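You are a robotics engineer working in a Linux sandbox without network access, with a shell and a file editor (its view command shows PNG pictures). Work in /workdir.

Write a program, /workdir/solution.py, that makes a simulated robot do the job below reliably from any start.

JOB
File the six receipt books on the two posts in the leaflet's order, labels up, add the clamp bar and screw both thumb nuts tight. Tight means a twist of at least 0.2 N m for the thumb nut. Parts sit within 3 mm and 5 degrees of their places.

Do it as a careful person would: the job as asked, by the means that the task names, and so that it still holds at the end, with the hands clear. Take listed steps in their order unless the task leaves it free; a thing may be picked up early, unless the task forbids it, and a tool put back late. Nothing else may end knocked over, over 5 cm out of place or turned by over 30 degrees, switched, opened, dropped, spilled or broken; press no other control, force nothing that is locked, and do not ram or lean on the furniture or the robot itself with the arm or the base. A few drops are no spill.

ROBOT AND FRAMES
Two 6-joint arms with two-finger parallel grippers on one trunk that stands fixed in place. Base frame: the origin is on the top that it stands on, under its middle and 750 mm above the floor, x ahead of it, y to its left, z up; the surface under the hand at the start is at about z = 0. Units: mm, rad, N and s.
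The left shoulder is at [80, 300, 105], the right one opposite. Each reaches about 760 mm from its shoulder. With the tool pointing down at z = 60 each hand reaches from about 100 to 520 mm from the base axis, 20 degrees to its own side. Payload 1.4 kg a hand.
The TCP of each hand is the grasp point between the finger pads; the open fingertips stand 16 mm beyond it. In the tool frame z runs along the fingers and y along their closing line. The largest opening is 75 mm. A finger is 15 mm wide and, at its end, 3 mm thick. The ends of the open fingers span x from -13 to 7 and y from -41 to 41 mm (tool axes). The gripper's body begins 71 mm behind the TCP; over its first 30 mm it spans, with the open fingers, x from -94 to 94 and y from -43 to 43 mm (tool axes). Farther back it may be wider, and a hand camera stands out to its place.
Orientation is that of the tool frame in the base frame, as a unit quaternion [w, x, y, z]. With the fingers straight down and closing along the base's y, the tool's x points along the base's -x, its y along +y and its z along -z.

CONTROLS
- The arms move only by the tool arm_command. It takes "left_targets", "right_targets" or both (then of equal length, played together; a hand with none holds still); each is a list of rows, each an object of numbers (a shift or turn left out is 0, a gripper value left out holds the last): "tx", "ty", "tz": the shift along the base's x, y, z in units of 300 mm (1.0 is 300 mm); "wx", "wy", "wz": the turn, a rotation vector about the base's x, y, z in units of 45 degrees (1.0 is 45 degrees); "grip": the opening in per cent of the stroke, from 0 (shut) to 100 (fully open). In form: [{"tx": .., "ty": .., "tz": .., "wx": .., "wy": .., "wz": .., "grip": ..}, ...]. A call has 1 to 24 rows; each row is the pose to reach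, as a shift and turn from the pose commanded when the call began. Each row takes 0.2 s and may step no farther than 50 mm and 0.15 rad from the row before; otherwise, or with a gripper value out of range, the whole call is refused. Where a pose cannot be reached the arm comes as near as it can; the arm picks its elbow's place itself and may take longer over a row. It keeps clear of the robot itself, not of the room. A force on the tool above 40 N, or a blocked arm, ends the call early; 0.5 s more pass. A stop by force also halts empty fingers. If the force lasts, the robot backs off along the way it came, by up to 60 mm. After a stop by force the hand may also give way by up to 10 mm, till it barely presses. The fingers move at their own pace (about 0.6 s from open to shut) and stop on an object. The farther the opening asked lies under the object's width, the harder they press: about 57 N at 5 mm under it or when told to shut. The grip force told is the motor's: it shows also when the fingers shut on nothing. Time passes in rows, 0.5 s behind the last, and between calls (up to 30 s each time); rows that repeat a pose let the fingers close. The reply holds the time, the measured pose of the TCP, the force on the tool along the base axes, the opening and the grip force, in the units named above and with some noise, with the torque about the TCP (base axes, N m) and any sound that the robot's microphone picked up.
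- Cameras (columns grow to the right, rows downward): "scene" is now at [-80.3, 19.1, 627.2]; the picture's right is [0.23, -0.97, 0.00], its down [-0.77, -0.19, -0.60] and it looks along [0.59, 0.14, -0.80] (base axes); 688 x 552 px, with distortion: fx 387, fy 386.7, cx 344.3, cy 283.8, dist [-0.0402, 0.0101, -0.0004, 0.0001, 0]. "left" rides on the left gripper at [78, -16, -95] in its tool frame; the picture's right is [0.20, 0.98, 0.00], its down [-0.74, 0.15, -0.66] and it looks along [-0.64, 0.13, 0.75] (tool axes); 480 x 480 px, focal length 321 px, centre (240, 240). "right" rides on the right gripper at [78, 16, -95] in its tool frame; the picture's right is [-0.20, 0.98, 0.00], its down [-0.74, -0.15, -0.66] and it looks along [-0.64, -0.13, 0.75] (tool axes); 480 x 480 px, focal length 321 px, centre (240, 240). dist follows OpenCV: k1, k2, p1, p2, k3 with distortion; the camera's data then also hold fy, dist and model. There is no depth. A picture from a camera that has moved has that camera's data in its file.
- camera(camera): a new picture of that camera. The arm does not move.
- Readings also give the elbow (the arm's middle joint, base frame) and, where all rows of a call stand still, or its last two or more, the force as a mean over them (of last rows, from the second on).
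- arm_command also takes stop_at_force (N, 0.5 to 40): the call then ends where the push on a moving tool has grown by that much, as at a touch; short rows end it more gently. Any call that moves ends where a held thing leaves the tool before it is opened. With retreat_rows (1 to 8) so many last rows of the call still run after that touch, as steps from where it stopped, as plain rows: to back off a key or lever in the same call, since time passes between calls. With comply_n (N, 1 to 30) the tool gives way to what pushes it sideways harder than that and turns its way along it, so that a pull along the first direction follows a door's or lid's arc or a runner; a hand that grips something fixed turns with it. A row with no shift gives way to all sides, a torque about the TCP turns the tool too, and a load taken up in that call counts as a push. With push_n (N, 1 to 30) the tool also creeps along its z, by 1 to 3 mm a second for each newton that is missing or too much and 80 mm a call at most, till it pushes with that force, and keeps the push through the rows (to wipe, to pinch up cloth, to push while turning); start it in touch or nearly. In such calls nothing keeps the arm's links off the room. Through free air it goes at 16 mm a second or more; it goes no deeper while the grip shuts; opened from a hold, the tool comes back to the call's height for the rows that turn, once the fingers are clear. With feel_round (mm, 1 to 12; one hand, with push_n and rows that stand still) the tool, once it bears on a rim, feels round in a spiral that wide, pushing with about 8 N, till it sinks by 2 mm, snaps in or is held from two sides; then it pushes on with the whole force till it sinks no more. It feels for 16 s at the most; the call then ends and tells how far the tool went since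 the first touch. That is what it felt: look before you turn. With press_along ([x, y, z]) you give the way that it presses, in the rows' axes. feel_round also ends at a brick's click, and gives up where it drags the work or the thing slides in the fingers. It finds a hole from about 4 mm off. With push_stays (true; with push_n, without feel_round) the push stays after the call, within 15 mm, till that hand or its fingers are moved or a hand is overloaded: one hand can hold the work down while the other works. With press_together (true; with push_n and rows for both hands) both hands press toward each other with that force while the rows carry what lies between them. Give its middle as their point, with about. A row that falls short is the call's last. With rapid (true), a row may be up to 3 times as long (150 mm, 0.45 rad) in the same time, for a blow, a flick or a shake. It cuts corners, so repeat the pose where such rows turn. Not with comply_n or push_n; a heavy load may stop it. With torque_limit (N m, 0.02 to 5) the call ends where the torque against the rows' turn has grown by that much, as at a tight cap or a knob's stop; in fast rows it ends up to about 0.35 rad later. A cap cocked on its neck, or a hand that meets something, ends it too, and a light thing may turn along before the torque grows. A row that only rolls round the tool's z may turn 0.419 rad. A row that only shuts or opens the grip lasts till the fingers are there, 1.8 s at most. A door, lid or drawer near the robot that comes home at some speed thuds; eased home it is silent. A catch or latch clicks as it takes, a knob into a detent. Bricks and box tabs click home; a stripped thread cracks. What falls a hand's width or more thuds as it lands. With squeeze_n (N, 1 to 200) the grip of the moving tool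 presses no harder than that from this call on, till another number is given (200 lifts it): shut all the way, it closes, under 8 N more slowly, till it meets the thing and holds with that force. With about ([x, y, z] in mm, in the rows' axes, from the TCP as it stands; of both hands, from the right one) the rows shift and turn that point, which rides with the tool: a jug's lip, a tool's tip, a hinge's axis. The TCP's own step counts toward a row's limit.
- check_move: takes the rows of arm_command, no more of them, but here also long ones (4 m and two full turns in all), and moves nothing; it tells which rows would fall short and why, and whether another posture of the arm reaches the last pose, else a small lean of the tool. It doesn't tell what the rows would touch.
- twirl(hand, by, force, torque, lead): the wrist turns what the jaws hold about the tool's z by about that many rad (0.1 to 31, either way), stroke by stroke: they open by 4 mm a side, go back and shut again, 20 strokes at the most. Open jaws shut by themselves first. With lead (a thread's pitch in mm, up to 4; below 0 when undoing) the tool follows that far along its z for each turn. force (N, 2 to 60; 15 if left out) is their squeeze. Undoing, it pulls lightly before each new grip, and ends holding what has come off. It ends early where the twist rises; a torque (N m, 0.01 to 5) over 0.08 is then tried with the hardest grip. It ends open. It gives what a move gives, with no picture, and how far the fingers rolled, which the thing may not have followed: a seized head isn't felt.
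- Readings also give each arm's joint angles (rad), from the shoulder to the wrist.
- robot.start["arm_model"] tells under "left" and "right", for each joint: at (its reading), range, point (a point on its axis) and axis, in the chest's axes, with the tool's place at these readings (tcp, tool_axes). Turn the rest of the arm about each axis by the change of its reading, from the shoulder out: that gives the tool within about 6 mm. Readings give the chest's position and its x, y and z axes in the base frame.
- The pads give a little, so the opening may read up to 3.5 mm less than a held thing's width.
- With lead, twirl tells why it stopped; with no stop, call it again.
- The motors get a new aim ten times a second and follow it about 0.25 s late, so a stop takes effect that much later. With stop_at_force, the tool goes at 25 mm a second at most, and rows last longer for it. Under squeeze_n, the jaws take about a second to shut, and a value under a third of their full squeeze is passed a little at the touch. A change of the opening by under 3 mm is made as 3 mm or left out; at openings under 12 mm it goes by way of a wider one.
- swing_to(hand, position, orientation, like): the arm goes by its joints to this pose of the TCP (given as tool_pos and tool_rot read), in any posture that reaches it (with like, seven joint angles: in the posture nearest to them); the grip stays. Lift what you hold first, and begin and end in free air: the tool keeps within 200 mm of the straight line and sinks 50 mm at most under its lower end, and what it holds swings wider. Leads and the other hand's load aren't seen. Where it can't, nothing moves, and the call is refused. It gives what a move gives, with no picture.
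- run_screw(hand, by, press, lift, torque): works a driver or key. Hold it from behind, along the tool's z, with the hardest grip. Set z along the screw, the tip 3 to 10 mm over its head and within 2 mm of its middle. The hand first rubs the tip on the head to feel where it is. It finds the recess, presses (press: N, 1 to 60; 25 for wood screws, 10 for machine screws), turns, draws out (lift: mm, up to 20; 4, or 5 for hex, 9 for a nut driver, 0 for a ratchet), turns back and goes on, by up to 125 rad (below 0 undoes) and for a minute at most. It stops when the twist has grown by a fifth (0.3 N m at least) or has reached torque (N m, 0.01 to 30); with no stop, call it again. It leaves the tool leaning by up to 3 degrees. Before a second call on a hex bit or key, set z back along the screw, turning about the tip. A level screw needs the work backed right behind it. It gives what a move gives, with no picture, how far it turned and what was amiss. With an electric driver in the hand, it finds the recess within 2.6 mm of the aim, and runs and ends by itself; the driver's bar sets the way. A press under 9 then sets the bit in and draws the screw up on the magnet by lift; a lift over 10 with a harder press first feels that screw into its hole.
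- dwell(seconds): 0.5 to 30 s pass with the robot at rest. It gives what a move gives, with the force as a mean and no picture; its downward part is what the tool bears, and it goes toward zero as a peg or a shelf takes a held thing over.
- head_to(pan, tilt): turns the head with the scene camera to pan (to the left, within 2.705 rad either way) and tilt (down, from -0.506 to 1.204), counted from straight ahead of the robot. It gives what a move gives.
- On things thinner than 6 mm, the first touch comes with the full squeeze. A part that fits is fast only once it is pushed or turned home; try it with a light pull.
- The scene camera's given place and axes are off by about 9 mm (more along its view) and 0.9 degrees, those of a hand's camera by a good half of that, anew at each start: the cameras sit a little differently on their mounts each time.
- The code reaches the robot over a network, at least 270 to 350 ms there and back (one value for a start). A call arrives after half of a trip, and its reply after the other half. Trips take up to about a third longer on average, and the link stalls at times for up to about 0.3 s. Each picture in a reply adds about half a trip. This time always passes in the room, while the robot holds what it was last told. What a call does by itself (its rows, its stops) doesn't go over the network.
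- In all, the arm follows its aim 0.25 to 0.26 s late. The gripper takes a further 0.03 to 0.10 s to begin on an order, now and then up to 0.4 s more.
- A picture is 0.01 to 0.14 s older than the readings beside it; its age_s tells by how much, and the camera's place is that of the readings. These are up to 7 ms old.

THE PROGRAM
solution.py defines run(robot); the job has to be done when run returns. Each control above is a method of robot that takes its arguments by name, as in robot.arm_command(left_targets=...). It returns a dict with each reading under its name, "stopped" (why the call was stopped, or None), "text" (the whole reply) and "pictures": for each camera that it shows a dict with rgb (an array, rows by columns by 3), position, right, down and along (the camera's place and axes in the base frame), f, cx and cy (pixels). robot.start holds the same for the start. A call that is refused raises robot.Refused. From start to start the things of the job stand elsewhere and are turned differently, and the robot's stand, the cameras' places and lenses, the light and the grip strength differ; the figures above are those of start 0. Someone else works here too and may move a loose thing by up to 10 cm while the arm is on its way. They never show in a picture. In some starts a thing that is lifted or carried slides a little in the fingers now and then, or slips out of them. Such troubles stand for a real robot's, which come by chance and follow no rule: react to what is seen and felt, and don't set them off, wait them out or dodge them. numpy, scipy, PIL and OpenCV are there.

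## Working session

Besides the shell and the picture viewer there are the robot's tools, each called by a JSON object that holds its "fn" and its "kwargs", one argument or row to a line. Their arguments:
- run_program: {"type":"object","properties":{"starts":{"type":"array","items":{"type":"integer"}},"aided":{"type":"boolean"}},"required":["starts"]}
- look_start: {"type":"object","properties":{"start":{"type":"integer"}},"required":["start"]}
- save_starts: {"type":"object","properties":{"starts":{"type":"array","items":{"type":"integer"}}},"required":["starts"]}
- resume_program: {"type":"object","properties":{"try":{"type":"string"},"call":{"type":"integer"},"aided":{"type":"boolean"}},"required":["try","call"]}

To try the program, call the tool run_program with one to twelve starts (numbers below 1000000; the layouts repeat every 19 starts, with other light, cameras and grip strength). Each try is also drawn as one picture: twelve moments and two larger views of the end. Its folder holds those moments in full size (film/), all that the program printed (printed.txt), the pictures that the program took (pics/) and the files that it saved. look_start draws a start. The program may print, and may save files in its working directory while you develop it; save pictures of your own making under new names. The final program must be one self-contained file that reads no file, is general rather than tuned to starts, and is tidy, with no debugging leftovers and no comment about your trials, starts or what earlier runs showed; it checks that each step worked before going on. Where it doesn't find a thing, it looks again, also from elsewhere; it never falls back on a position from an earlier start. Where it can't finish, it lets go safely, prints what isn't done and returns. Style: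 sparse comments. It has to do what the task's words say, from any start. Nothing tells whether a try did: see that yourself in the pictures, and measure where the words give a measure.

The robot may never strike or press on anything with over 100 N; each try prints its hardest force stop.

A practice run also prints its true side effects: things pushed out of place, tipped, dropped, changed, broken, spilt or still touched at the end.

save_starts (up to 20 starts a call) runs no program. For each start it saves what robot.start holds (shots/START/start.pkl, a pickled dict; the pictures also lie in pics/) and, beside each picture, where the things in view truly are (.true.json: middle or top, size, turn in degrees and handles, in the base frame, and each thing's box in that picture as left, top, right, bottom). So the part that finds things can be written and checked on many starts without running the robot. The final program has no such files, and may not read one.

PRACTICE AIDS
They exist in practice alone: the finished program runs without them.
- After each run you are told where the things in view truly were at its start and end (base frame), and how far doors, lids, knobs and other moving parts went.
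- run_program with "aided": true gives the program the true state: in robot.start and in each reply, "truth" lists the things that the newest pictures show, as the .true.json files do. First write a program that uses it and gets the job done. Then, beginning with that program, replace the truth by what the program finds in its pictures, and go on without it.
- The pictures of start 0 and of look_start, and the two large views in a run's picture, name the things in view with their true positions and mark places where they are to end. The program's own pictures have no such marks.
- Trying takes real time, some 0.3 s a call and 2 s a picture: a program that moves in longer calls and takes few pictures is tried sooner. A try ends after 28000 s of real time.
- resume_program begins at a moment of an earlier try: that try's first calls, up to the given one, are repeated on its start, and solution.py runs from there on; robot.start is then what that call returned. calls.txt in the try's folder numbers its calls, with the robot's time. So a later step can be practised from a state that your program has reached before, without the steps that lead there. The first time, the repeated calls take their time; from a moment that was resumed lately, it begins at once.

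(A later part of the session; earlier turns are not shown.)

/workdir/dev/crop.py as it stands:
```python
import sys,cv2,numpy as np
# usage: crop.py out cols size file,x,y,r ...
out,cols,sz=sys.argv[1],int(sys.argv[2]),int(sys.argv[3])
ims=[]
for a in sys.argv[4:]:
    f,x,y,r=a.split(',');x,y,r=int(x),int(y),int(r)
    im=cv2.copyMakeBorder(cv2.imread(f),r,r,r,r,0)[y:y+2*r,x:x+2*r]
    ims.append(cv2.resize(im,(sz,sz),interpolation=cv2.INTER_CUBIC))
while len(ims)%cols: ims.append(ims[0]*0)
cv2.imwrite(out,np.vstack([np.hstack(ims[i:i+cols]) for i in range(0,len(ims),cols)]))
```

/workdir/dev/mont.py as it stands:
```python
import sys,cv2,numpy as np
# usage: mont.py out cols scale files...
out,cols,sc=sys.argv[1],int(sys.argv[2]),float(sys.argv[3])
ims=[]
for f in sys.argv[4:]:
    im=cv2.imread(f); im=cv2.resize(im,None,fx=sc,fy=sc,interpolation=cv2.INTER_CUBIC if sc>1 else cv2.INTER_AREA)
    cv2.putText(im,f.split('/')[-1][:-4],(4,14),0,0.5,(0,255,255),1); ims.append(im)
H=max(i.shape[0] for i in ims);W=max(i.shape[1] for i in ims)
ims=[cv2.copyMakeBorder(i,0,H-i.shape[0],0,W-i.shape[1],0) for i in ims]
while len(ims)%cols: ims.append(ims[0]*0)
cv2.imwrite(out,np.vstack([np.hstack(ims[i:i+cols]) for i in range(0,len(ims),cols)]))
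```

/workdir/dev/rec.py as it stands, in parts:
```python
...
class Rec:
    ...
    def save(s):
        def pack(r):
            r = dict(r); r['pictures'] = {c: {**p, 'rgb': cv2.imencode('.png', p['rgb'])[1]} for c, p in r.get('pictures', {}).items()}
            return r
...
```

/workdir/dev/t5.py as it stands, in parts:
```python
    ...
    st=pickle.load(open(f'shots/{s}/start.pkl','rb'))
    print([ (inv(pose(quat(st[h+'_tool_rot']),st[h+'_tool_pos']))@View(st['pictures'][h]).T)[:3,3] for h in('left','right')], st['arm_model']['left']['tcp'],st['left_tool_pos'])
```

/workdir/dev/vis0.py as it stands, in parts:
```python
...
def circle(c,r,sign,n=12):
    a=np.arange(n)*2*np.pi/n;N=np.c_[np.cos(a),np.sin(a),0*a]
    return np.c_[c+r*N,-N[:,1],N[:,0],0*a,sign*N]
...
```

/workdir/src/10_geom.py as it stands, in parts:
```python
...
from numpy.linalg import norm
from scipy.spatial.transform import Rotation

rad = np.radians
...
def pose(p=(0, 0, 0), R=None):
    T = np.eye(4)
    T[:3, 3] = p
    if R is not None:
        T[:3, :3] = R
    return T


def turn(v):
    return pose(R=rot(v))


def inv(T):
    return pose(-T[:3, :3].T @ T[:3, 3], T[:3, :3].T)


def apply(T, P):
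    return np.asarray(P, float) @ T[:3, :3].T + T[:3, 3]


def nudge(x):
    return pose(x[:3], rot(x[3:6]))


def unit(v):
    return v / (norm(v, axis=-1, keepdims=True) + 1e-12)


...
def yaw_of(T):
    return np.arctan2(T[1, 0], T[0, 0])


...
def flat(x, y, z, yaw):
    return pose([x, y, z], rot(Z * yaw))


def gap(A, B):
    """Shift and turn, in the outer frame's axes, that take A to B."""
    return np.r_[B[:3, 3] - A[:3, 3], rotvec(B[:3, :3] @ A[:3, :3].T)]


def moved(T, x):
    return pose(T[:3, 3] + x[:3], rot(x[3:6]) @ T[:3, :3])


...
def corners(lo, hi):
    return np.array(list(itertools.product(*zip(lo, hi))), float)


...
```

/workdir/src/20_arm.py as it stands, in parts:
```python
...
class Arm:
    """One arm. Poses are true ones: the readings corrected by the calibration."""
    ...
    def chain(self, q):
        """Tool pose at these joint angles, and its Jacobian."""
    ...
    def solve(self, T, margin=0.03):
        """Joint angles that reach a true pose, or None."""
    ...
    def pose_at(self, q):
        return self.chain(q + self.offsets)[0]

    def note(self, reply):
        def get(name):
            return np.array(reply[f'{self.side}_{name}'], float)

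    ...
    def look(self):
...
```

{"fn": "run_program", "kwargs": {
  "starts": [7]
}}

```text
start 7: the program ran to its end; ended at 180 s after 114 calls; force stops 0; side effects: none; picture: runs/005_start7/film.png
truly, at the start (base frame, mm): post file base middle [438.0, -21.0, 51.0], turned 176.0 degrees; january receipt book middle [362.0, -282.0, 14.0], turned -94.0 degrees; february receipt book middle [411.0, 181.0, 14.0], turned -113.0 degrees; march receipt book middle [254.0, 242.0, 14.0], turned -110.0 degrees; april receipt book middle [277.0, -272.0, 14.0], turned -97.0 degrees; may receipt book middle [332.0, 211.0, 14.0], turned -108.0 degrees; june receipt book middle [444.0, -291.0, 14.0], turned -98.0 degrees; clamp bar middle [513.0, 130.0, 8.0], turned -109.0 degrees; thumb nut middle [511.0, -263.0, 16.0], turned -96.0 degrees; thumb nut middle [503.0, -332.0, 16.0], turned -96.0 degrees; right receipt board middle [379.0, -284.0, 4.0], turned -96.0 degrees; left receipt board middle [349.0, 205.0, 4.0], turned -111.0 degrees; ballpoint pen middle [321.0, -470.0, 4.0], turned -172.0 degrees; tape roll middle [705.0, 235.0, 24.0], turned 180.0 degrees; receipt file leaflet middle [740.0, -45.0, 133.0], turned -90.0 degrees
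truly, at the end (base frame, mm): post file base middle [438.0, -21.0, 51.0], turned 176.0 degrees; january receipt book middle [362.0, -282.0, 14.0], turned -94.0 degrees; february receipt book middle [411.0, 181.0, 14.0], turned -113.0 degrees; march receipt book middle [254.0, 242.0, 14.0], turned -110.0 degrees; april receipt book middle [277.0, -272.0, 14.0], turned -97.0 degrees; may receipt book middle [332.0, 211.0, 14.0], turned -108.0 degrees; june receipt book middle [444.0, -291.0, 14.0], turned -98.0 degrees; clamp bar middle [513.0, 130.0, 8.0], turned -109.0 degrees; thumb nut middle [511.0, -263.0, 16.0], turned -96.0 degrees; thumb nut middle [503.0, -332.0, 16.0], turned -96.0 degrees; left receipt board middle [349.0, 205.0, 4.0], turned -111.0 degrees; right receipt board middle [379.0, -284.0, 4.0], turned -96.0 degrees
left [140. 500. 150.] [-0.5 -0.2 -0.2] [-0.3 -0.1  0.1] None 2
right [ 140. -500.  150.] [-0.5 -0.7 -0.2] [ 0. -0.  0.] None 4
left [340. 250. 150.] [ 0.5  0.7 -0.1] [-0.1  0.3  0.2] None 9
left [325. 212. 117.] [ 0.1 -0.2 -0.6] [0.2 0.1 0.1] None 11
left [331. 218. 117.] [-1.2 -0.6 -0.1] [-0.1  0.1 -0.6] None 14
left [330. 204. 117.] [1.4 0.3 0. ] [-0.1 -0.2  0.1] None 18
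left [349. 203. 115.] [-0.2  0.  -0. ] [-1.8 -5.6  0.1] None 21
left [512. 132.  69.] [-0.8  0.  -2.9] [ 0.4  0.6 -0.3] None 24
left [513. 112.  50.] [ 0.1 -0.6  2.4] [-1.2 -3.  -0.1] None 27
left [519. 147.  50.] [0.3 0.5 2.1] [-1.  -2.9  0. ] None 31
left [509. 135.  53.] [-0.3 -0.6 -0.5] [-0.3  0.3 -0. ] None 34
left [380. 150. 160.] [0.1 0.3 0.6] [-2.4 -5.4 -0.4] None 37
left [395.   7. 166.] [ 0.  -0.3 -0.1] [-3.9 -4.7 -0.1] None 39
left [432.  30. 166.] [ 2.5 -0.7  2.5] [-5.7 -7.9  0.1] None 42
left [375. -27. 161.] [-1.3  0.3  2.8] [-4.7 -4.5 -0.5] None 45
left [366.  87. 147.] [ 0.8  0.5 -0.6] [0.1 0.  0.3] None 48
left [300. 300. 150.] [0.  0.3 1.3] [-0.2 -0.5  0.1] None 51
right [ 340. -250.  150.] [0.  0.8 0.8] [0.1 0.1 0.1] None 53
right [ 355. -281.  117.] [-0.3  0.6 -1.2] [-0.   0.1 -0. ] None 55
right [ 363. -275.  117.] [-0.2  0.1 -0. ] [ 0.1  0.1 -0.2] None 58
right [ 361. -289.  117.] [-0.9  0.8  0.5] [-0.2  0.   0.1] None 62
right [ 380. -281.  115.] [ 1.  -0.5 -0.8] [ 0.8 -9.2 -0.2] None 65
right [ 517. -267.   61.] [0.1 1.6 0.1] [-0.  -0.1  0.1] None 68
right [ 518. -247.   58.] [-2.2  1.1 -5. ] [-0.1  0.8  0.2] None 71
right [ 488. -266.   64.] [-2.1 -1.5 -1.8] [-0.1  0.4 -0.3] None 74
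right [ 380. -150.  160.] [ 0.2 -0.   0.5] [ 2.3 -5.4  0.2] None 77
right [395. -50. 165.] [ 1.2  1.4 -1. ] [ 1.9 -2.5  0.1] None 79
right [433. -73. 165.] [ 0.   0.5 -0.9] [ 3.2 -5.1  0. ] None 82
right [375. -16. 160.] [-1.2  1.5  1.7] [ 0.1 -0.3  0.4] None 85
right [ 366. -129.  146.] [-0.6 -0.2 -1. ] [ 0.  -0.2 -0. ] None 88
right [ 220. -130.  130.] [0.3 1.  0.1] [ 0.1 -0.2  0. ] None 91
right [220. -60.  60.] [-0.2 -0.   0.1] [-0.1 -0.   0.1] None 102
left [220. 130. 130.] [-0.2 -0.1 -0.3] [ 0.1 -0.2  0.1] None 104
right [220. -60.  60.] [ 0.2 -0.4 -0.4] [ 0.   0.  -0.2] None 107
```

```bash
cd /workdir; P=runs/005_start7/pics; ls $P | grep png | tr '\n' ' '; F=($(ls $P/*.png | tail -n +4)); python3 dev/mont.py pics/a.png 4 0.75 ${F[6]} ${F[7]} ${F[8]} ${F[9]} ${F[10]} ${F[11]} ${F[13]} ${F[20]} ${F[26]} ${F[28]} ${F[29]} ${F[30]}; cp ${F[1]} pics/b.png
```

```text
000_left.png 000_right.png 000_scene.png 006_scene.png 008_scene.png 014_left.png 018_left.png 023_left.png 027_left.png 031_left.png 035_left.png 040_left.png 044_left.png 050_left.png 054_left.png 058_left.png 062_left.png 070_right.png 074_right.png 079_right.png 083_right.png 086_right.png 090_right.png 093_right.png 100_right.png 103_right.png 107_right.png 110_right.png 115_right.png 117_right.png 119_right.png 121_right.png 129_left.png 132_left.png 134_left.png 136_left.png 139_left.png 
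```

View /workdir/pics/a.png

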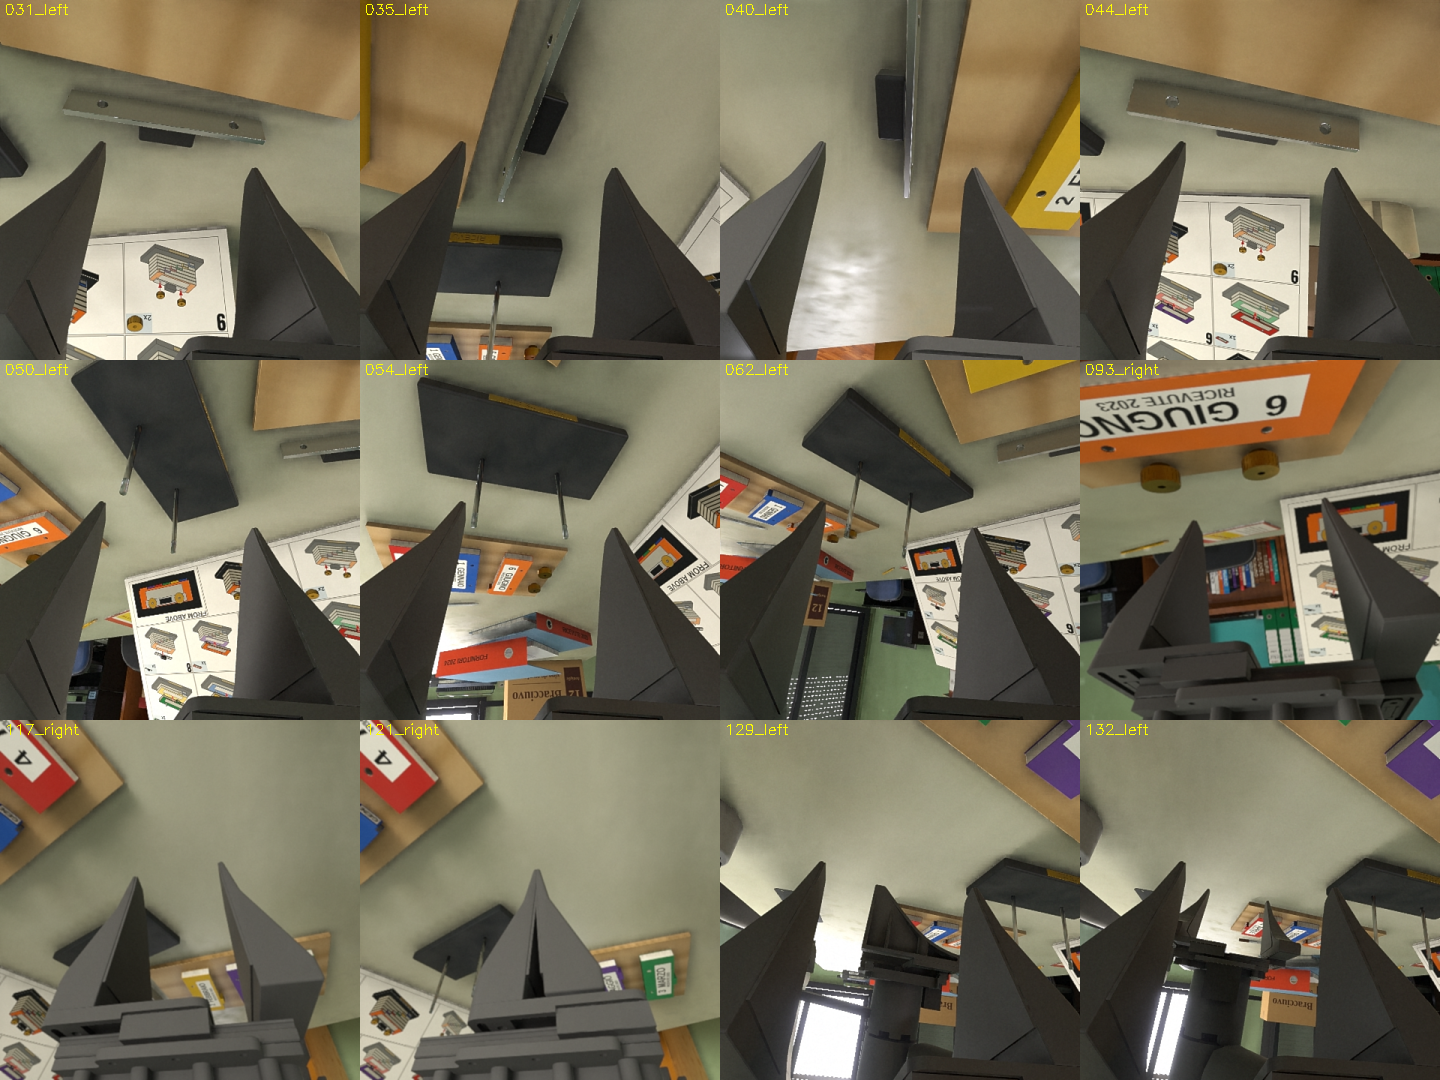

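View /workdir/pics/b.png

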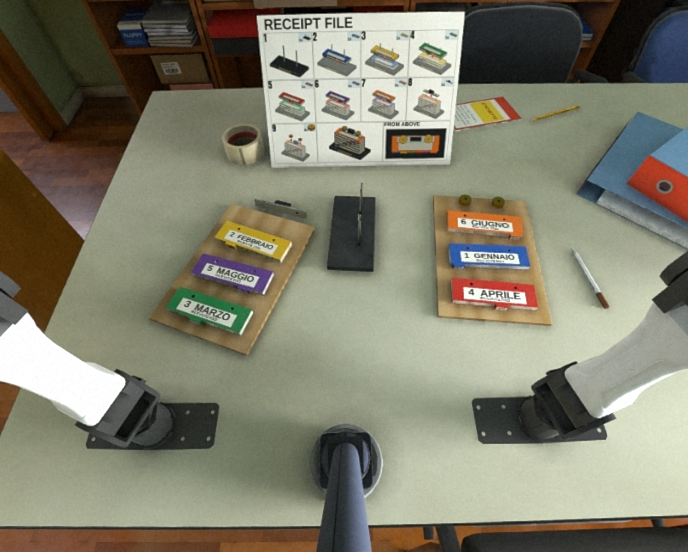

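```bash
cd /workdir; P=runs/005_start7/pics; python3 dev/crop.py pics/a.png 3 440 $P/129_left.png,245,300,100 $P/117_right.png,180,230,40 $P/117_right.png,300,210,40 $P/031_left.png,130,205,40 $P/031_left.png,345,240,40 $P/121_right.png,236,220,40
```

```text
(no output)
```

View /workdir/pics/a.png

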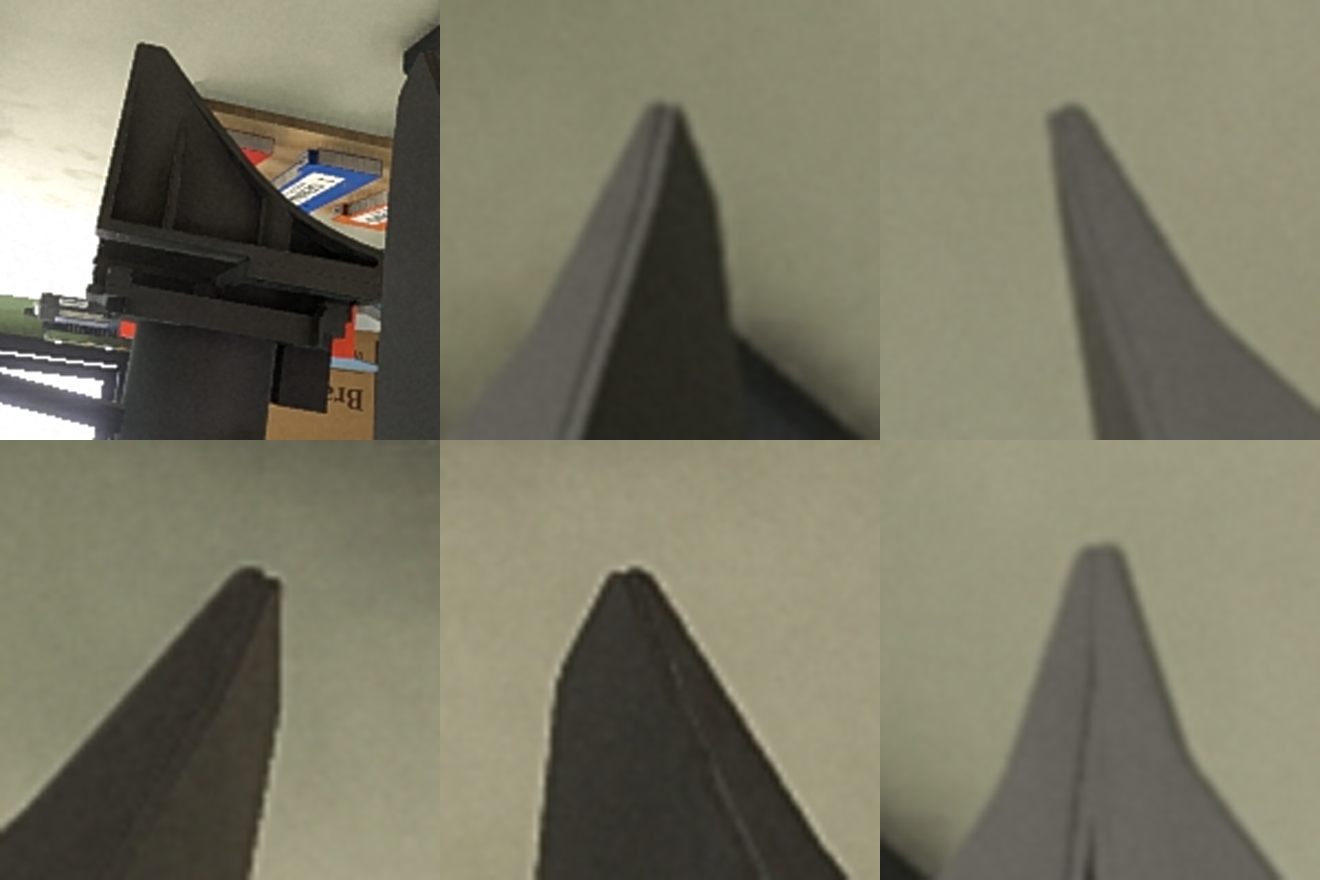

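```bash
cd /workdir && cat > src/30_vision.py <<'EOF'


TABLE_COLOUR = np.array([160.0, 163.0, 140.0])
FINGER_TIP = np.array([6.0, 0.9, 16.0])
FINGER_SECTIONS = [(16, -6, 7, 2.5), (-14, -23, 7, 9), (-62, -75, 8, 30)]


def ramp(x, at, width):
    return np.clip((x - at) / width + 0.5, 0, 1)


def sample(image, uv):
    uv = np.asarray(uv, np.float32)
    return cv2.remap(image, uv, None, cv2.INTER_LINEAR, borderMode=cv2.BORDER_REPLICATE)


class View:
    """A white-balanced picture with the pose of its camera."""

    def __init__(self, picture, T, gain):
        self.T = T
        self.focal = np.array([picture['f'], picture.get('fy', picture['f'])])
        self.centre = np.array([picture['cx'], picture['cy']]) - 0.5
        self.dist = np.array(picture.get('dist', np.zeros(5)), float)
        self.raw = cv2.GaussianBlur(picture['rgb'].astype(np.float32), (0, 0), 0.6)
        self.size = np.array(self.raw.shape[1::-1])
        self.blocked = np.zeros(self.raw.shape[:2], np.uint8)
        self.solids = []
        self.balance(gain)

    def balance(self, gain):
        self.image = self.raw * np.float32(gain)
        self.hue, self.saturation, self.value = cv2.split(cv2.cvtColor(self.image / 255, cv2.COLOR_RGB2HSV))
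        self.maps = {}

    def table_gain(self, mask):
        """The gain that gives the desk top its own colour, from the pixels of mask that may be desk."""
        gain = np.ones(3)
        pixels = self.raw[mask & (self.blocked == 0)][::7]
        for spread in (0.1, 0.05, 0.025):
            seen = pixels * gain + 1
            off = seen / seen.sum(1, keepdims=True) - TABLE_COLOUR / TABLE_COLOUR.sum()
            desk = (norm(off, axis=1) < spread) & (seen.mean(1) > 90) & (seen.mean(1) < 215)
            if desk.sum() < 300:
                return None
            gain = TABLE_COLOUR / np.median(pixels[desk], 0)
        return gain

    @property
    def eye(self):
        return self.T[:3, 3]

    def project(self, P):
        C = (P - self.eye) @ self.T[:3, :3]
        xy = np.clip(C[..., :2] / np.maximum(C[..., 2:], 1), -20, 20)
        if self.dist.any():
            r2 = np.minimum((xy ** 2).sum(-1, keepdims=True), 3)
            xy = xy * (1 + self.dist[0] * r2 + self.dist[1] * r2 ** 2)
        return xy * self.focal + self.centre

    def visible(self, uv):
        within = ((uv > 3) & (uv < self.size - 4)).all(-1)
        u, v = np.moveaxis(np.clip(np.rint(uv), 0, self.size - 1).astype(int), -1, 0)
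        return within & (self.blocked[v, u] == 0)

    def cover(self, P, grow=3):
        hull = cv2.convexHull(np.rint(self.project(P)).astype(np.int32))
        cv2.fillConvexPoly(self.blocked, hull, 1)
        cv2.polylines(self.blocked, [hull], True, 1, 2 * grow + 1)

    def cover_hand(self, tool, opening, grow=3):
        for side in (-1, 1):
            rings = [corners([x0, opening / 2, z], [x1, opening / 2 + thick, z]) * [1, side, 1]
                     for z, x0, x1, thick in FINGER_SECTIONS]
            for pair in zip(rings, rings[1:]):
                self.cover(apply(tool, np.vstack(pair)), grow)
        self.cover(apply(tool, corners([-90, -62, -90], [14, 62, -60])), grow)

    def tinted(self, hue, width, saturation):
        key = (hue, width, saturation)
        if key not in self.maps:
            off = abs((self.hue - hue + 180) % 360 - 180)
            self.maps[key] = np.float32(ramp(-off, -width, 4) * ramp(self.saturation, saturation, 0.1)
                                        * ramp(self.value, 0.09, 0.06))
        return self.maps[key]

    def dark(self):
        if 'dark' not in self.maps:
            warm = self.image[..., 0] - self.image[..., 2]
            self.maps['dark'] = np.float32(ramp(-self.value, -0.34, 0.14) * ramp(-abs(warm + 4), -22, 12))
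        return self.maps['dark']


# An outline is an array of samples: point, tangent, inward direction, and whether the part's colour ends there.

def line(a, b, inward, spacing=3.0, bounds=True):
    a, b = np.array(a, float), np.array(b, float)
    length = norm(b - a)
    steps = np.linspace(1.5, length - 1.5, max(2, int(length / spacing)))
    rest = np.r_[(b - a) / length, inward, bounds]
    return np.c_[a + np.outer(steps, rest[:3]), np.tile(rest, (len(steps), 1))]


def ring(centre, radius, outward, count=12, bounds=True):
    a = np.arange(count) * 2 * np.pi / count
    N = np.c_[np.cos(a), np.sin(a), 0 * a]
    return np.c_[centre + radius * N, np.cross(Z, N), N * (1 if outward else -1), np.full(count, bounds)]


def rod_side(a, b, radius, eye, toward, spacing=3.0, bounds=True):
    """The outline of a round rod on the side given by toward."""
    a, b = np.array(a, float), np.array(b, float)
    sight = (eye - a) - unit(b - a) * ((eye - a) @ unit(b - a))
    side = unit(np.cross(b - a, sight))
    side *= 1 if side @ toward >= 0 else -1
    lean = min(radius / norm(sight), 0.9)
    out = side * np.sqrt(1 - lean ** 2) + unit(sight) * lean
    return line(a + radius * out, b + radius * out, -out, spacing, bounds)


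def box_outline(lo, hi, bevel, eye, spacing=3.0, bounds=True):
    lo, hi = np.array(lo, float) + bevel, np.array(hi, float) - bevel
    edges = []
    for i in range(3):
        j, k = (i + 1) % 3, (i + 2) % 3
        for sj, sk in itertools.product((-1, 1), repeat=2):
            a, b, toward = lo.copy(), hi.copy(), np.zeros(3)
            a[j] = b[j] = hi[j] if sj > 0 else lo[j]
            a[k] = b[k] = hi[k] if sk > 0 else lo[k]
            toward[j], toward[k] = sj, sk
            if (sj * (eye[j] - a[j]) > bevel) != (sk * (eye[k] - a[k]) > bevel) and hi[i] - lo[i] > 4:
                edges.append(rod_side(a, b, bevel, eye, toward, spacing, bounds))
    return np.vstack(edges)


def behind(P, eye, lo, hi):
    """Which points a box hides from the eye."""
    d = P - eye + 1e-9
    t0, t1 = (np.array(lo) - eye) / d, (np.array(hi) - eye) / d
    enter, leave = np.minimum(t0, t1).max(1), np.maximum(t0, t1).min(1)
    return (enter < leave) & (enter < 1) & (leave > 0)


def outline_in(view, part, T):
    E = part.outline(apply(inv(T), view.eye))
    for S, lo, hi in view.solids:
        E = E[~behind(apply(inv(S) @ T, E[:, :3]), apply(inv(S), view.eye), lo, hi)]
    return E


def across(view, T, E):
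    """The samples' pixels and unit normals that point into the part."""
    uv = view.project(apply(T, E[:, :3]))
    t = unit(view.project(apply(T, E[:, :3] + 0.3 * E[:, 3:6])) - uv)
    n = np.c_[-t[:, 1], t[:, 0]]
    inward = view.project(apply(T, E[:, :3] + 0.3 * E[:, 6:9])) - uv
    return uv, t, n * np.where((inward * n).sum(1) < 0, -1, 1)[:, None]


def search(view, part, poses, span, step, keep=3):
    """The best of these poses, each shifted over the desk, by how well the part's colour fills its outline."""
    colour = part.colour(view)
    grid = np.arange(-span, span + 0.1, step)
    shifts = np.array([[x, y, 0] for x in grid for y in grid])
    scale = view.focal[0] / norm(poses[0][:3, 3] - view.eye)
    soft = cv2.GaussianBlur(colour, (0, 0), max(0.5, 0.35 * step * scale))
    found = []
    for T in poses:
        E = outline_in(view, part, T)
        E = E[E[:, 9] > 0]
        E = E[::max(1, len(E) // 60)]
        if len(E) < 8:
            continue
        n = across(view, T, E)[2] * max(1.2, min(0.7 * step, 3) * scale)
        uv = view.project(apply(T, E[:, :3]) + shifts[:, None])
        score = np.where(view.visible(uv), sample(soft, uv + n) - sample(soft, uv - n), 0.08).mean(1)
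        found.append((score.max(), pose(shifts[score.argmax()]) @ T))
    return sorted(found, key=lambda f: -f[0])[:keep]


def find_edges(view, part, T, reach):
    """For each sample of the outline, the likeliest edge within reach pixels and its weight."""
    E = outline_in(view, part, T)
    uv, t, n = across(view, T, E)
    seen = view.visible(uv)
    E, uv, t, n = E[seen], uv[seen], t[seen], n[seen]
    if not len(E):
        return E, uv, n, np.zeros(0)
    s = np.arange(-reach - 2, reach + 2.1, 0.5)
    grid = uv[:, None] + s[:, None] * n[:, None]
    profile = sum(sample(view.image, grid + a * t[:, None]) for a in (-1, 0, 1)) / 3
    slope = norm(profile[:, 2:] - profile[:, :-2], axis=2)
    colour = sample(part.colour(view), grid)
    ends = np.where(E[:, 9:] > 0, colour[:, 8:] * (1 - 0.9 * colour[:, :-8]), 1)
    score = slope[:, 3:-3] * ends
    best = (score * np.exp(-0.5 * (s[4:-4] / (reach + 0.5)) ** 2)).argmax(1)
    rows = np.arange(len(E))
    peak = slope[rows[:, None], best[:, None] + np.arange(7)]
    peak = np.maximum(peak - 0.55 * peak.max(1, keepdims=True), 0) + 1e-9
    edge = uv + n * (s[4:-4][best] + 0.5 * (peak @ np.arange(-3, 4)) / peak.sum(1))[:, None]
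    return E, edge, n, np.clip((score[rows, best] - 4) / 10, 0, 1) * view.visible(edge)


class Fit:
    """A part's pose fitted to the edges in some views.

    prior is a pose, sigma its spread: shifts (mm) and turns (degrees) in the base's axes."""

    PIXEL_NOISE = 0.6

    def __init__(self, views, part, T, reaches=(8, 5, 3, 2, 2), prior=None, sigma=(30, 30, 10, 10, 10, 20)):
        prior = T if prior is None else prior
        stiffness = np.diag(1 / np.r_[sigma[:3], rad(sigma[3:])] ** 2)
        for reach in reaches:
            found = [(view,) + find_edges(view, part, T, reach) for view in views]
            strength = np.concatenate([f[4] for f in found])
            for i in range(4):
                r, J = map(np.concatenate, zip(*[self.misfit(T, *f[:4]) for f in found]))
                w = strength / (1 + (r / max(0.7, reach / (1 + i))) ** 2) ** 2
                noise = max(self.PIXEL_NOISE, reach / 3) ** 2
                self.information = J.T @ (J * w[:, None]) / noise
                pull = J.T @ (w * r) / noise + stiffness @ gap(prior, T)
                T = moved(T, -np.linalg.solve(self.information + stiffness, pull))
        self.T, self.count = T, len(r)
        self.samples = np.vstack([f[1] for f in found])
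        self.agree = strength * (abs(r) < 1.1)
        self.score = self.agree.sum() / max(self.count, 12)

    @staticmethod
    def misfit(T, view, E, edge, n):
        P = apply(T, E[:, :3])
        uv = view.project(P)
        grad = np.stack([((view.project(P + 0.05 * axis) - uv) * n).sum(1) for axis in (X, Y, Z)], 1) / 0.05
        return ((uv - edge) * n).sum(1), np.c_[grad, np.cross(P - T[:3, 3], grad)]
EOF
cat > src/40_parts.py <<'EOF'


# Sizes in mm. Each part's frame has its origin in its underside, x along its length and z up.
POST_X, POST_Y, POST_RADIUS, POST_TOP = 40.0, 14.0, 2.5, 103.0
PLATE = 12.0
BOOK = 12.0
BOARD = 8.0


class Book:
    LO, HI = np.array([-75.0, -29, 0]), np.array([75.0, 24, BOOK])

    def __init__(self, index, name, tint):
        self.index, self.name, self.tint = index, f'{name} book', tint
        self.tab = -60.0 + 24 * index
        self.seat = pose([0, 0, PLATE + BOOK * index])
        x, y0, y1, z = 55.5, -19.1, 5.1, BOOK
        front = line([-75, -24, z], [75, -24, z], Y)
        self.face = np.vstack([
            line([-x, y0, z], [x, y0, z], -Y), line([-x, y1, z], [x, y1, z], Y),
            line([-x, y0, z], [-x, y1, z], -X, 2), line([x, y0, z], [x, y1, z], X, 2),
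            ring([-POST_X, POST_Y, z], 3.2, True), ring([POST_X, POST_Y, z], 3.2, True),
            line([-75, -24, z], [-75, 24, z], X), line([75, -24, z], [75, 24, z], -X),
            front[abs(front[:, 0] - self.tab) > 18]])

    def colour(self, view):
        return view.tinted(*self.tint)

    def outline(self, eye):
        z = 0 if eye[1] > 24 else BOOK
        return np.vstack([self.face, line([-75, 24, z], [75, 24, z], -Y)])


class Base:
    name = 'base'
    LO, HI = np.array([-95.0, -45, 0]), np.array([95.0, 45, PLATE])
    BEVEL = 3.0

    def __init__(self):
        self.filed = 0

    @property
    def stack_top(self):
        return PLATE + BOOK * min(self.filed, 6)

    def colour(self, view):
        return view.dark()

    def outline(self, eye):
        edges = [box_outline(self.LO, self.HI, self.BEVEL, eye, 4)]
        for x in (-POST_X, POST_X):
            a, b = [x, POST_Y, self.stack_top + 6], [x, POST_Y, POST_TOP - 1]
            side = np.cross(Z, eye - a)
            edges += [rod_side(a, b, POST_RADIUS, eye, s * side, 3, False) for s in (-1, 1)]
        E = np.vstack(edges)
        if self.filed:
            E = E[~behind(E[:, :3], eye, Book.LO + [-2, -2, PLATE], [77, 26, self.stack_top + 1])]
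        return E


BOOKS = [Book(i, name, tint) for i, (name, tint) in enumerate([
    ('January', (219, 22, 0.35)), ('February', (47, 10, 0.57)), ('March', (139, 30, 0.3)),
    ('April', (3, 11, 0.45)), ('May', (268, 24, 0.22)), ('June', (24, 9, 0.6))])]
EOF
cat > src/50_calib.py <<'EOF'


def finger_tips(views, opening, tool_in_camera):
    """Pixels of both finger tips: what stays dark while the background changes."""
    bright = np.sort([view.image.sum(2) for view in views], 0)[-2]
    view, tips = views[0], []
    for side in (-1, 1):
        P = apply(tool_in_camera, (FINGER_TIP + Y * opening / 2) * [1, side, 1])
        u, v = np.rint(P[:2] / P[2] * view.focal + view.centre).astype(int)
        patch = cv2.resize(bright[v - 60:v + 60, u - 60:u + 60], None, fx=4, fy=4, interpolation=cv2.INTER_LINEAR)
        dark = patch < np.median(patch[:120]) * 0.72
        labels = cv2.connectedComponents(dark.astype(np.uint8))[1]
        rows, columns = np.nonzero(labels == np.bincount(labels[-1][dark[-1]], minlength=2)[1:].argmax() + 1)
        if len(rows) < 2000 or rows.min() < 8:
            return None
        top = rows < rows.min() + 10
        tips.append([u - 60 + (columns[top].mean() - 1.5) / 4, v - 60 + (rows.min() - 2) / 4])
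    return (np.array(tips) - view.centre) / view.focal


def calibrate(arm, sightings, tips, opening):
    """Fits the joint offsets and the camera mount to sightings of things that stood still.

    A sighting is (part, joint angles, part's pose in the camera frame, covariance in the camera's axes)."""
    parts = list(dict.fromkeys(s[0] for s in sightings))
    first = [next(arm.pose_at(q) @ arm.mount @ seen for p, q, seen, _ in sightings if p is part) for part in parts]
    play = np.diag(np.r_[[0.5] * 3, [rad(0.15)] * 3] ** 2)
    weights = [np.linalg.cholesky(np.linalg.inv(s[3] + play)).T for s in sightings]
    spread = np.r_[rad([0.5, 1.5, 1.5, 2, 2, 2]), 6, 6, 6, rad([0.6] * 3)]
    ends = (FINGER_TIP + Y * opening / 2) * [[1, -1, 1], [1, 1, 1]]

    def residuals(x):
        mount = arm.given_mount @ nudge(x[6:12])
        places = [moved(T, x[12 + 6 * i:18 + 6 * i]) for i, T in enumerate(first)]
        cameras = {id(q): inv(arm.chain(q + x[:6])[0] @ mount) for q in {id(s[1]): s[1] for s in sightings}.values()}
        r = [x[:12] / spread]
        for (part, q, seen, _), W in zip(sightings, weights):
            r.append(softened(W @ gap(seen, cameras[id(q)] @ places[parts.index(part)]), 3))
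        for part, T in zip(parts, places):
            height, level = T[2, 3] - (BOARD if isinstance(part, Book) else 0), T[:2, 2] / rad(0.2)
            r.append(softened(np.r_[level, height / 0.7], 2) if isinstance(part, Book) else np.r_[level, height / 0.7])
        if tips is not None:
            P = apply(inv(mount), ends)
            r.append((P[:, :2] / P[:, 2:] - tips).ravel() / 0.002)
        return np.concatenate(r)

    scale = np.r_[spread, np.tile([5, 5, 5, 0.02, 0.02, 0.02], len(parts))]
    x = least_squares(residuals, np.zeros(len(scale)), x_scale=scale, max_nfev=25).x
    arm.offsets, arm.mount = x[:6], arm.given_mount @ nudge(x[6:12])
    return {part: moved(T, x[12 + 6 * i:18 + 6 * i]) for i, (part, T) in enumerate(zip(parts, first))}


def softened(r, limit):
    """Residuals scaled so that a stray measurement has little pull."""
    size = r @ r / limit ** 2 + 1e-12
    return r * np.sqrt(np.log1p(size) / size)


def sighting(part, q, view, fit):
    R = np.kron(np.eye(2), view.T[:3, :3])
    covariance = np.linalg.inv(fit.information + np.diag([1e-3] * 3 + [1] * 3))
    return part, q, inv(view.T) @ fit.T, R.T @ covariance @ R
EOF
sed -i 's/^from scipy.spatial.transform import Rotation/from scipy.optimize import least_squares\nfrom scipy.spatial.transform import Rotation/' src/10_geom.py
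cat > dev/load.py <<'EOF'
import glob,pickle,json,re,time
for _f in sorted(glob.glob('/workdir/src/*.py')): exec(compile(open(_f).read(),_f,'exec'))
np.set_printoptions(linewidth=200,suppress=True,precision=2)
deg=np.degrees
def unpack(r):
    for p in r.get('pictures',{}).values():
        if p['rgb'].ndim<3: p['rgb']=cv2.imdecode(p['rgb'],1)
    return r
def loadlog(run):
    st,log=pickle.load(open(glob.glob(f'/workdir/runs/{run}*/log.pkl')[0],'rb'))
    return unpack(st),[(n,k,unpack(r)) for n,k,r in log]
class Fake:
    def __init__(s,st): s.start=st
    def camera(s,camera): return s.next
def replay(run):
    """yields (call number, arm, picture) with arm state updated"""
    st,log=loadlog(run);rb=Fake(st);arms={h:Arm(rb,h) for h in('left','right')};out=[]
    for i,(n,k,r) in enumerate(log):
        if n=='camera':
            c=k['camera']
            if c=='scene': out.append((i,c,None,None,r['pictures'][c]))
            else:
                rb.next=r;p=arms[c].look();out.append((i,c,arms[c].q.copy(),arms[c].opening,p))
        elif 'left_tool_pos' in r:
            for a in arms.values():a.note(r)
    return arms,out
def draw(view,part,T,im=None,S=2,col=(0,255,0)):
    if im is None:
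        im=cv2.resize(np.clip(view.image,0,255).astype(np.uint8)[...,::-1],None,fx=S,fy=S,interpolation=cv2.INTER_CUBIC)
    E=outline_in(view,part,T);uv=view.project(apply(T,E[:,:3]));ok=view.visible(uv)
    for (u,v),o in zip(uv,ok): cv2.circle(im,(int(((u+.5)*S-.5)*8),int(((v+.5)*S-.5)*8)),8,col if o else (0,0,255),-1,cv2.LINE_AA,3)
    return im
def show(T): return f'({T[0,3]:.1f},{T[1,3]:.1f},{T[2,3]:.1f}) yaw {deg(yaw_of(T)):.1f} up {deg(T[:2,2])}'
def tile(ims,cols,name='/workdir/pics/a.png'):
    H=max(i.shape[0] for i in ims);W=max(i.shape[1] for i in ims)
    ims=[cv2.copyMakeBorder(i,0,H-i.shape[0],0,W-i.shape[1],0) for i in ims]
    while len(ims)%cols: ims.append(ims[0]*0)
    cv2.imwrite(name,np.vstack([np.hstack(ims[i:i+cols]) for i in range(0,len(ims),cols)]))
EOF
cat > dev/t6.py <<'EOF'
exec(open('/workdir/dev/load.py').read())
arms,pics=replay('005')
tru={BOOKS[0]:(362,-282,-94),BOOKS[1]:(411,181,-113),BOOKS[2]:(254,242,-110),BOOKS[3]:(277,-272,-97),BOOKS[4]:(332,211,-108),BOOKS[5]:(444,-291,-98)}
G={b:flat(x-2.5*np.sin(rad(a)),y+2.5*np.cos(rad(a)),8,rad(a)) for b,(x,y,a) in tru.items()};base=Base();G[base]=flat(438,-21,0,rad(176))
allv={}
for h,arm in arms.items():
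    P=[p for p in pics if p[1]==h and p[3]>70][:12];views=[]
    for i,_,q,o,pic in P:
        v=View(pic,arm.pose_at(q)@arm.mount,np.ones(3));views.append(v)
    gs=[v.table_gain(np.ones((480,480),bool)) for v in views];print(np.array([g for g in gs if g is not None]).T);g=np.median([g for g in gs if g is not None],0)
    for v in views:v.balance(g)
    tips=finger_tips(views,75,inv(arm.mount));print(tips*321.2+239.5)
    for rnd in range(2):
        S=[];t0=time.time()
        for (i,_,q,o,pic),v in zip(P,views):
            v.T=arm.pose_at(q)@arm.mount;v.blocked[:]=0;v.cover_hand(arm.pose_at(q),o,3 if rnd else 15)
            for part,T in G.items():
                E=outline_in(v,part,T)
                if v.visible(v.project(apply(T,E[:,:3]))).mean()<.6 or norm(T[:3,3]-v.eye)>330:continue
                c=search(v,part,[T@turn(Z*rad(a)) for a in(-4,0,4)],27,3,1)
                f=Fit([v],part,c[0][1])
                if rnd:print(i,part.name,round(c[0][0],2),round(f.score,2),f.count,show(f.T))
                if f.score>.6:S.append(sighting(part,q,v,f))
        t1=time.time();pl=calibrate(arm,S,tips if 0 else None,75);print(h,len(S),t1-t0,time.time()-t1,deg(arm.offsets),gap(arm.given_mount,arm.mount)*[1,1,1,57.3,57.3,57.3])
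    for p,T in pl.items():print('  ',p.name,show(T),show(G[p]))
    for s,t in zip((-1,1),tips):
        d=arm.mount[:3,:3]@np.r_[t,1];print('  tip',arm.mount[:3,3]+d*(16-arm.mount[2,3])/d[2])
    allv[h]=(arm.offsets,arm.mount,g,pl[base])
pickle.dump(allv,open('/tmp/cal5.pkl','wb'))
EOF
python3 dev/t6.py
```

```text
[[1.13 0.91 1.01 1.05 1.18 1.16 1.07 1.1  0.97 1.04 0.99 1.1 ]
 [1.17 0.94 1.05 1.08 1.21 1.21 1.11 1.15 1.   1.07 1.03 1.14]
 [1.22 0.96 1.11 1.13 1.27 1.28 1.16 1.2  1.05 1.12 1.07 1.18]]
[[135.01 187.75]
 [339.49 223.5 ]]
left 11 0.2534780502319336 0.8722939491271973 [ 0.    0.98  1.93  0.71  0.47 -0.56] [-1.96  1.46  2.19  0.4  -0.26  0.02]
11 February book 0.65 0.98 194 (399.4,181.2,6.0) yaw -113.6 up [0.62 0.08]
11 May book 0.73 0.97 236 (322.2,212.1,5.8) yaw -108.5 up [-0.43  0.36]
14 March book 0.59 0.99 170 (245.1,243.1,9.0) yaw -110.7 up [-0.31  0.16]
14 May book 0.82 0.97 239 (322.8,211.9,6.7) yaw -108.4 up [ 0.1  -0.11]
18 February book 0.53 0.97 169 (401.7,182.0,3.1) yaw -113.4 up [-0.57  0.27]
18 March book 0.72 0.97 202 (244.4,242.7,8.2) yaw -109.9 up [0.46 0.53]
18 May book 0.75 0.95 220 (322.4,212.2,6.9) yaw -108.3 up [0.49 0.52]
21 February book 0.67 0.97 188 (399.6,180.4,5.7) yaw -113.6 up [0.65 0.1 ]
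21 May book 0.75 0.98 242 (322.3,211.5,6.2) yaw -108.6 up [-1.41  0.9 ]
39 base 0.63 0.83 227 (429.5,-23.4,-0.5) yaw 175.6 up [-0.07  0.57]
42 base 0.6 0.59 242 (429.8,-22.7,1.1) yaw 175.6 up [ 0.35 -2.85]
45 base 0.57 0.82 219 (428.1,-22.6,0.8) yaw 175.3 up [ 0.42 -0.07]
48 base 0.56 0.77 250 (425.3,-15.5,0.5) yaw 175.4 up [0.55 0.74]
left 12 0.21310734748840332 1.153808355331421 [-0.    0.99  0.65  2.03  0.7  -0.75] [-1.68  1.88  7.28  0.55 -0.34  0.03]
   February book (399.6,182.0,6.2) yaw -113.7 up [ 0.43 -0.  ] (413.3,180.0,8.0) yaw -113.0 up [0. 0.]
   May book (322.4,213.2,7.1) yaw -108.6 up [-0.18  0.19] (334.4,210.2,8.0) yaw -108.0 up [0. 0.]
   March book (244.9,244.2,8.7) yaw -110.5 up [0.07 0.09] (256.3,241.1,8.0) yaw -110.0 up [0. 0.]
   base (429.0,-20.6,0.6) yaw 175.3 up [0.08 0.02] (438.0,-21.0,0.0) yaw 176.0 up [0. 0.]
  tip [  4.44 -40.53  16.  ]
  tip [ 4.37 41.3  16.  ]
[[1.21 1.   1.36 1.16 1.33 1.54 1.21 1.33 1.12 1.38 1.1  1.12]
 [1.24 1.04 1.4  1.19 1.35 1.58 1.23 1.38 1.17 1.42 1.14 1.15]
 [1.33 1.06 1.48 1.27 1.47 1.71 1.33 1.48 1.25 1.53 1.22 1.21]]
[[152.12 214.  ]
 [326.01 183.25]]
right 14 0.27545833587646484 1.340648889541626 [-0.    0.04  0.34 -2.64 -0.11 -1.16] [  5.11   2.08 -10.99   0.07   0.22  -0.13]
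55 January book 0.7 0.95 243 (372.7,-282.6,6.4) yaw -93.9 up [-0.23  0.07]
55 June book 0.66 0.96 202 (455.3,-291.2,5.2) yaw -97.9 up [-0.24  0.2 ]
58 January book 0.8 0.97 240 (373.0,-281.1,8.6) yaw -93.9 up [ 0.53 -1.57]
58 April book 0.76 0.97 219 (288.5,-273.1,7.7) yaw -97.0 up [ 0.3  -0.09]
58 June book 0.59 0.93 183 (455.4,-290.8,5.3) yaw -98.0 up [-0.21  0.15]
62 January book 0.76 0.96 229 (372.5,-282.3,8.4) yaw -93.8 up [0.12 1.33]
62 April book 0.63 0.96 186 (288.3,-273.6,8.7) yaw -96.5 up [0.55 1.02]
62 June book 0.65 0.95 222 (455.3,-290.0,6.0) yaw -97.9 up [-0.21  0.7 ]
65 January book 0.83 0.96 243 (371.5,-282.7,7.3) yaw -93.9 up [-0.54  0.02]
65 June book 0.68 0.94 195 (453.9,-291.4,6.1) yaw -98.2 up [-0.02  0.55]
74 June book 0.65 0.83 184 (455.5,-290.7,5.8) yaw -97.9 up [0.2 0.2]
79 base 0.49 0.73 227 (446.3,-20.0,3.0) yaw 175.9 up [ 0.44 -0.01]
82 base 0.69 0.73 250 (447.8,-21.7,2.9) yaw 175.8 up [ 0.44 -0.92]
85 base 0.53 0.64 229 (448.0,-20.4,0.4) yaw 176.1 up [-0.21  0.19]
88 base 0.53 0.74 250 (447.1,-21.1,0.4) yaw 175.6 up [ 0.08 -1.17]
right 15 0.24175691604614258 0.8481748104095459 [ 0.    0.27  0.2  -2.54 -0.15 -1.25] [  5.77   2.35 -10.98   0.13  -0.    -0.15]
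   January book (372.3,-282.2,7.0) yaw -93.8 up [-0.17  0.06] (364.5,-282.2,8.0) yaw -94.0 up [0. 0.]
   June book (455.1,-290.5,5.3) yaw -97.9 up [0.01 0.3 ] (446.5,-291.3,8.0) yaw -98.0 up [0. 0.]
   April book (288.4,-273.2,8.0) yaw -96.8 up [0.14 0.16] (279.5,-272.3,8.0) yaw -97.0 up [0. 0.]
   base (446.9,-20.3,1.0) yaw 176.0 up [ 0.17 -0.18] (438.0,-21.0,0.0) yaw 176.0 up [0. 0.]
  tip [  3.31 -39.91  16.  ]
  tip [ 3.93 40.64 16.  ]
```

```bash
cd /workdir && cat > dev/t7.py <<'EOF'
exec(open('/workdir/dev/load.py').read())
arms,pics=replay('005');cal=pickle.load(open('/tmp/cal5.pkl','rb'))
base=Base();obs=[];ims=[]
for h,arm in arms.items():
    arm.offsets,arm.mount,g,T0=cal[h]
    for i,_,q,o,pic in pics:
        if _!=h or i not in(39,42,45,48,79,82,85,88):continue
        v=View(pic,arm.pose_at(q)@arm.mount,g);v.balance(v.table_gain(np.ones((480,480),bool)));v.cover_hand(arm.pose_at(q),o)
        f=Fit([v],base,T0,(5,3,3,2));obs.append((v,f.T))
        if i in(39,42,82):ims.append(draw(v,base,f.T)[:620,:760])
tile(ims[:2],2)
def mk(g):
    global POST_Y,POST_TOP,POST_RADIUS,POST_X
    b=Base();b.HI=np.array([95,g[0],g[1]]);b.LO=np.array([-95,-g[0],0.]);b.BEVEL=g[2];POST_Y=g[3];POST_RADIUS=g[4];POST_X=g[5];return b
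g=np.array([45,12,3,14,2.5,40.])
for it in range(6):
    b=mk(g);F=[(v,T,)+find_edges(v,b,T,3) for v,T in obs]
    def res(x):
        b=mk(x[:6]);r=[]
        for k,(v,T,E,e,n,w) in enumerate(F):
            T1=moved(T,x[6+6*k:12+6*k]);E1=b.outline(apply(inv(T),v.eye))
            j=np.argmin(norm(E[:,None,:3]-E1[None,:,:3],axis=2)+5*norm(E[:,None,3:9]-E1[None,:,3:9],axis=2),1)
            P=E1[j,:3]+E1[j,3:6]*((E[:,:3]-E1[j,:3])*E1[j,3:6]).sum(1)[:,None]
            r.append(((v.project(apply(T1,P))-e)*n).sum(1)*np.sqrt(w))
        return np.concatenate(r)
    s=least_squares(res,np.r_[g,np.zeros(6*len(F))],loss='cauchy',f_scale=.4,x_scale='jac',max_nfev=10);g=s.x[:6]
    obs=[(v,moved(T,s.x[6+6*k:12+6*k])) for k,(v,T) in enumerate(obs)];print(g,np.median(abs(s.fun)))
for v,T in obs:print(show(T))
EOF
time python3 dev/t7.py
```

```text
[44.74 13.89  2.55 13.95  2.17 40.1 ] 0.11953057540694463
[44.7  13.6   2.17 13.83  2.15 40.15] 0.12750442814112856
[44.69 13.59  2.16 13.79  2.14 40.15] 0.13155503674124322
[44.69 13.56  2.13 13.77  2.14 40.16] 0.1307339930289534
[44.68 13.56  2.14 13.76  2.13 40.16] 0.13398699874900644
[44.69 13.56  2.13 13.76  2.13 40.16] 0.13114518776895762
(429.5,-21.7,-2.0) yaw 175.3 up [0.05 0.25]
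(429.2,-19.6,-0.6) yaw 175.3 up [0.88 0.34]
(427.7,-20.5,0.5) yaw 175.2 up [ 0.15 -0.52]
(428.0,-18.4,-1.2) yaw 175.5 up [0.43 0.3 ]
(446.6,-19.6,0.2) yaw 176.2 up [ 0.75 -0.11]
(447.4,-20.5,-0.1) yaw 175.9 up [ 0.51 -0.55]
(447.3,-20.1,-0.6) yaw 176.1 up [ 0.39 -0.2 ]
(447.4,-20.5,-1.0) yaw 176.0 up [ 0.52 -0.2 ]
real	1m5.828s
user	1m8.832s
sys	0m1.208s
```

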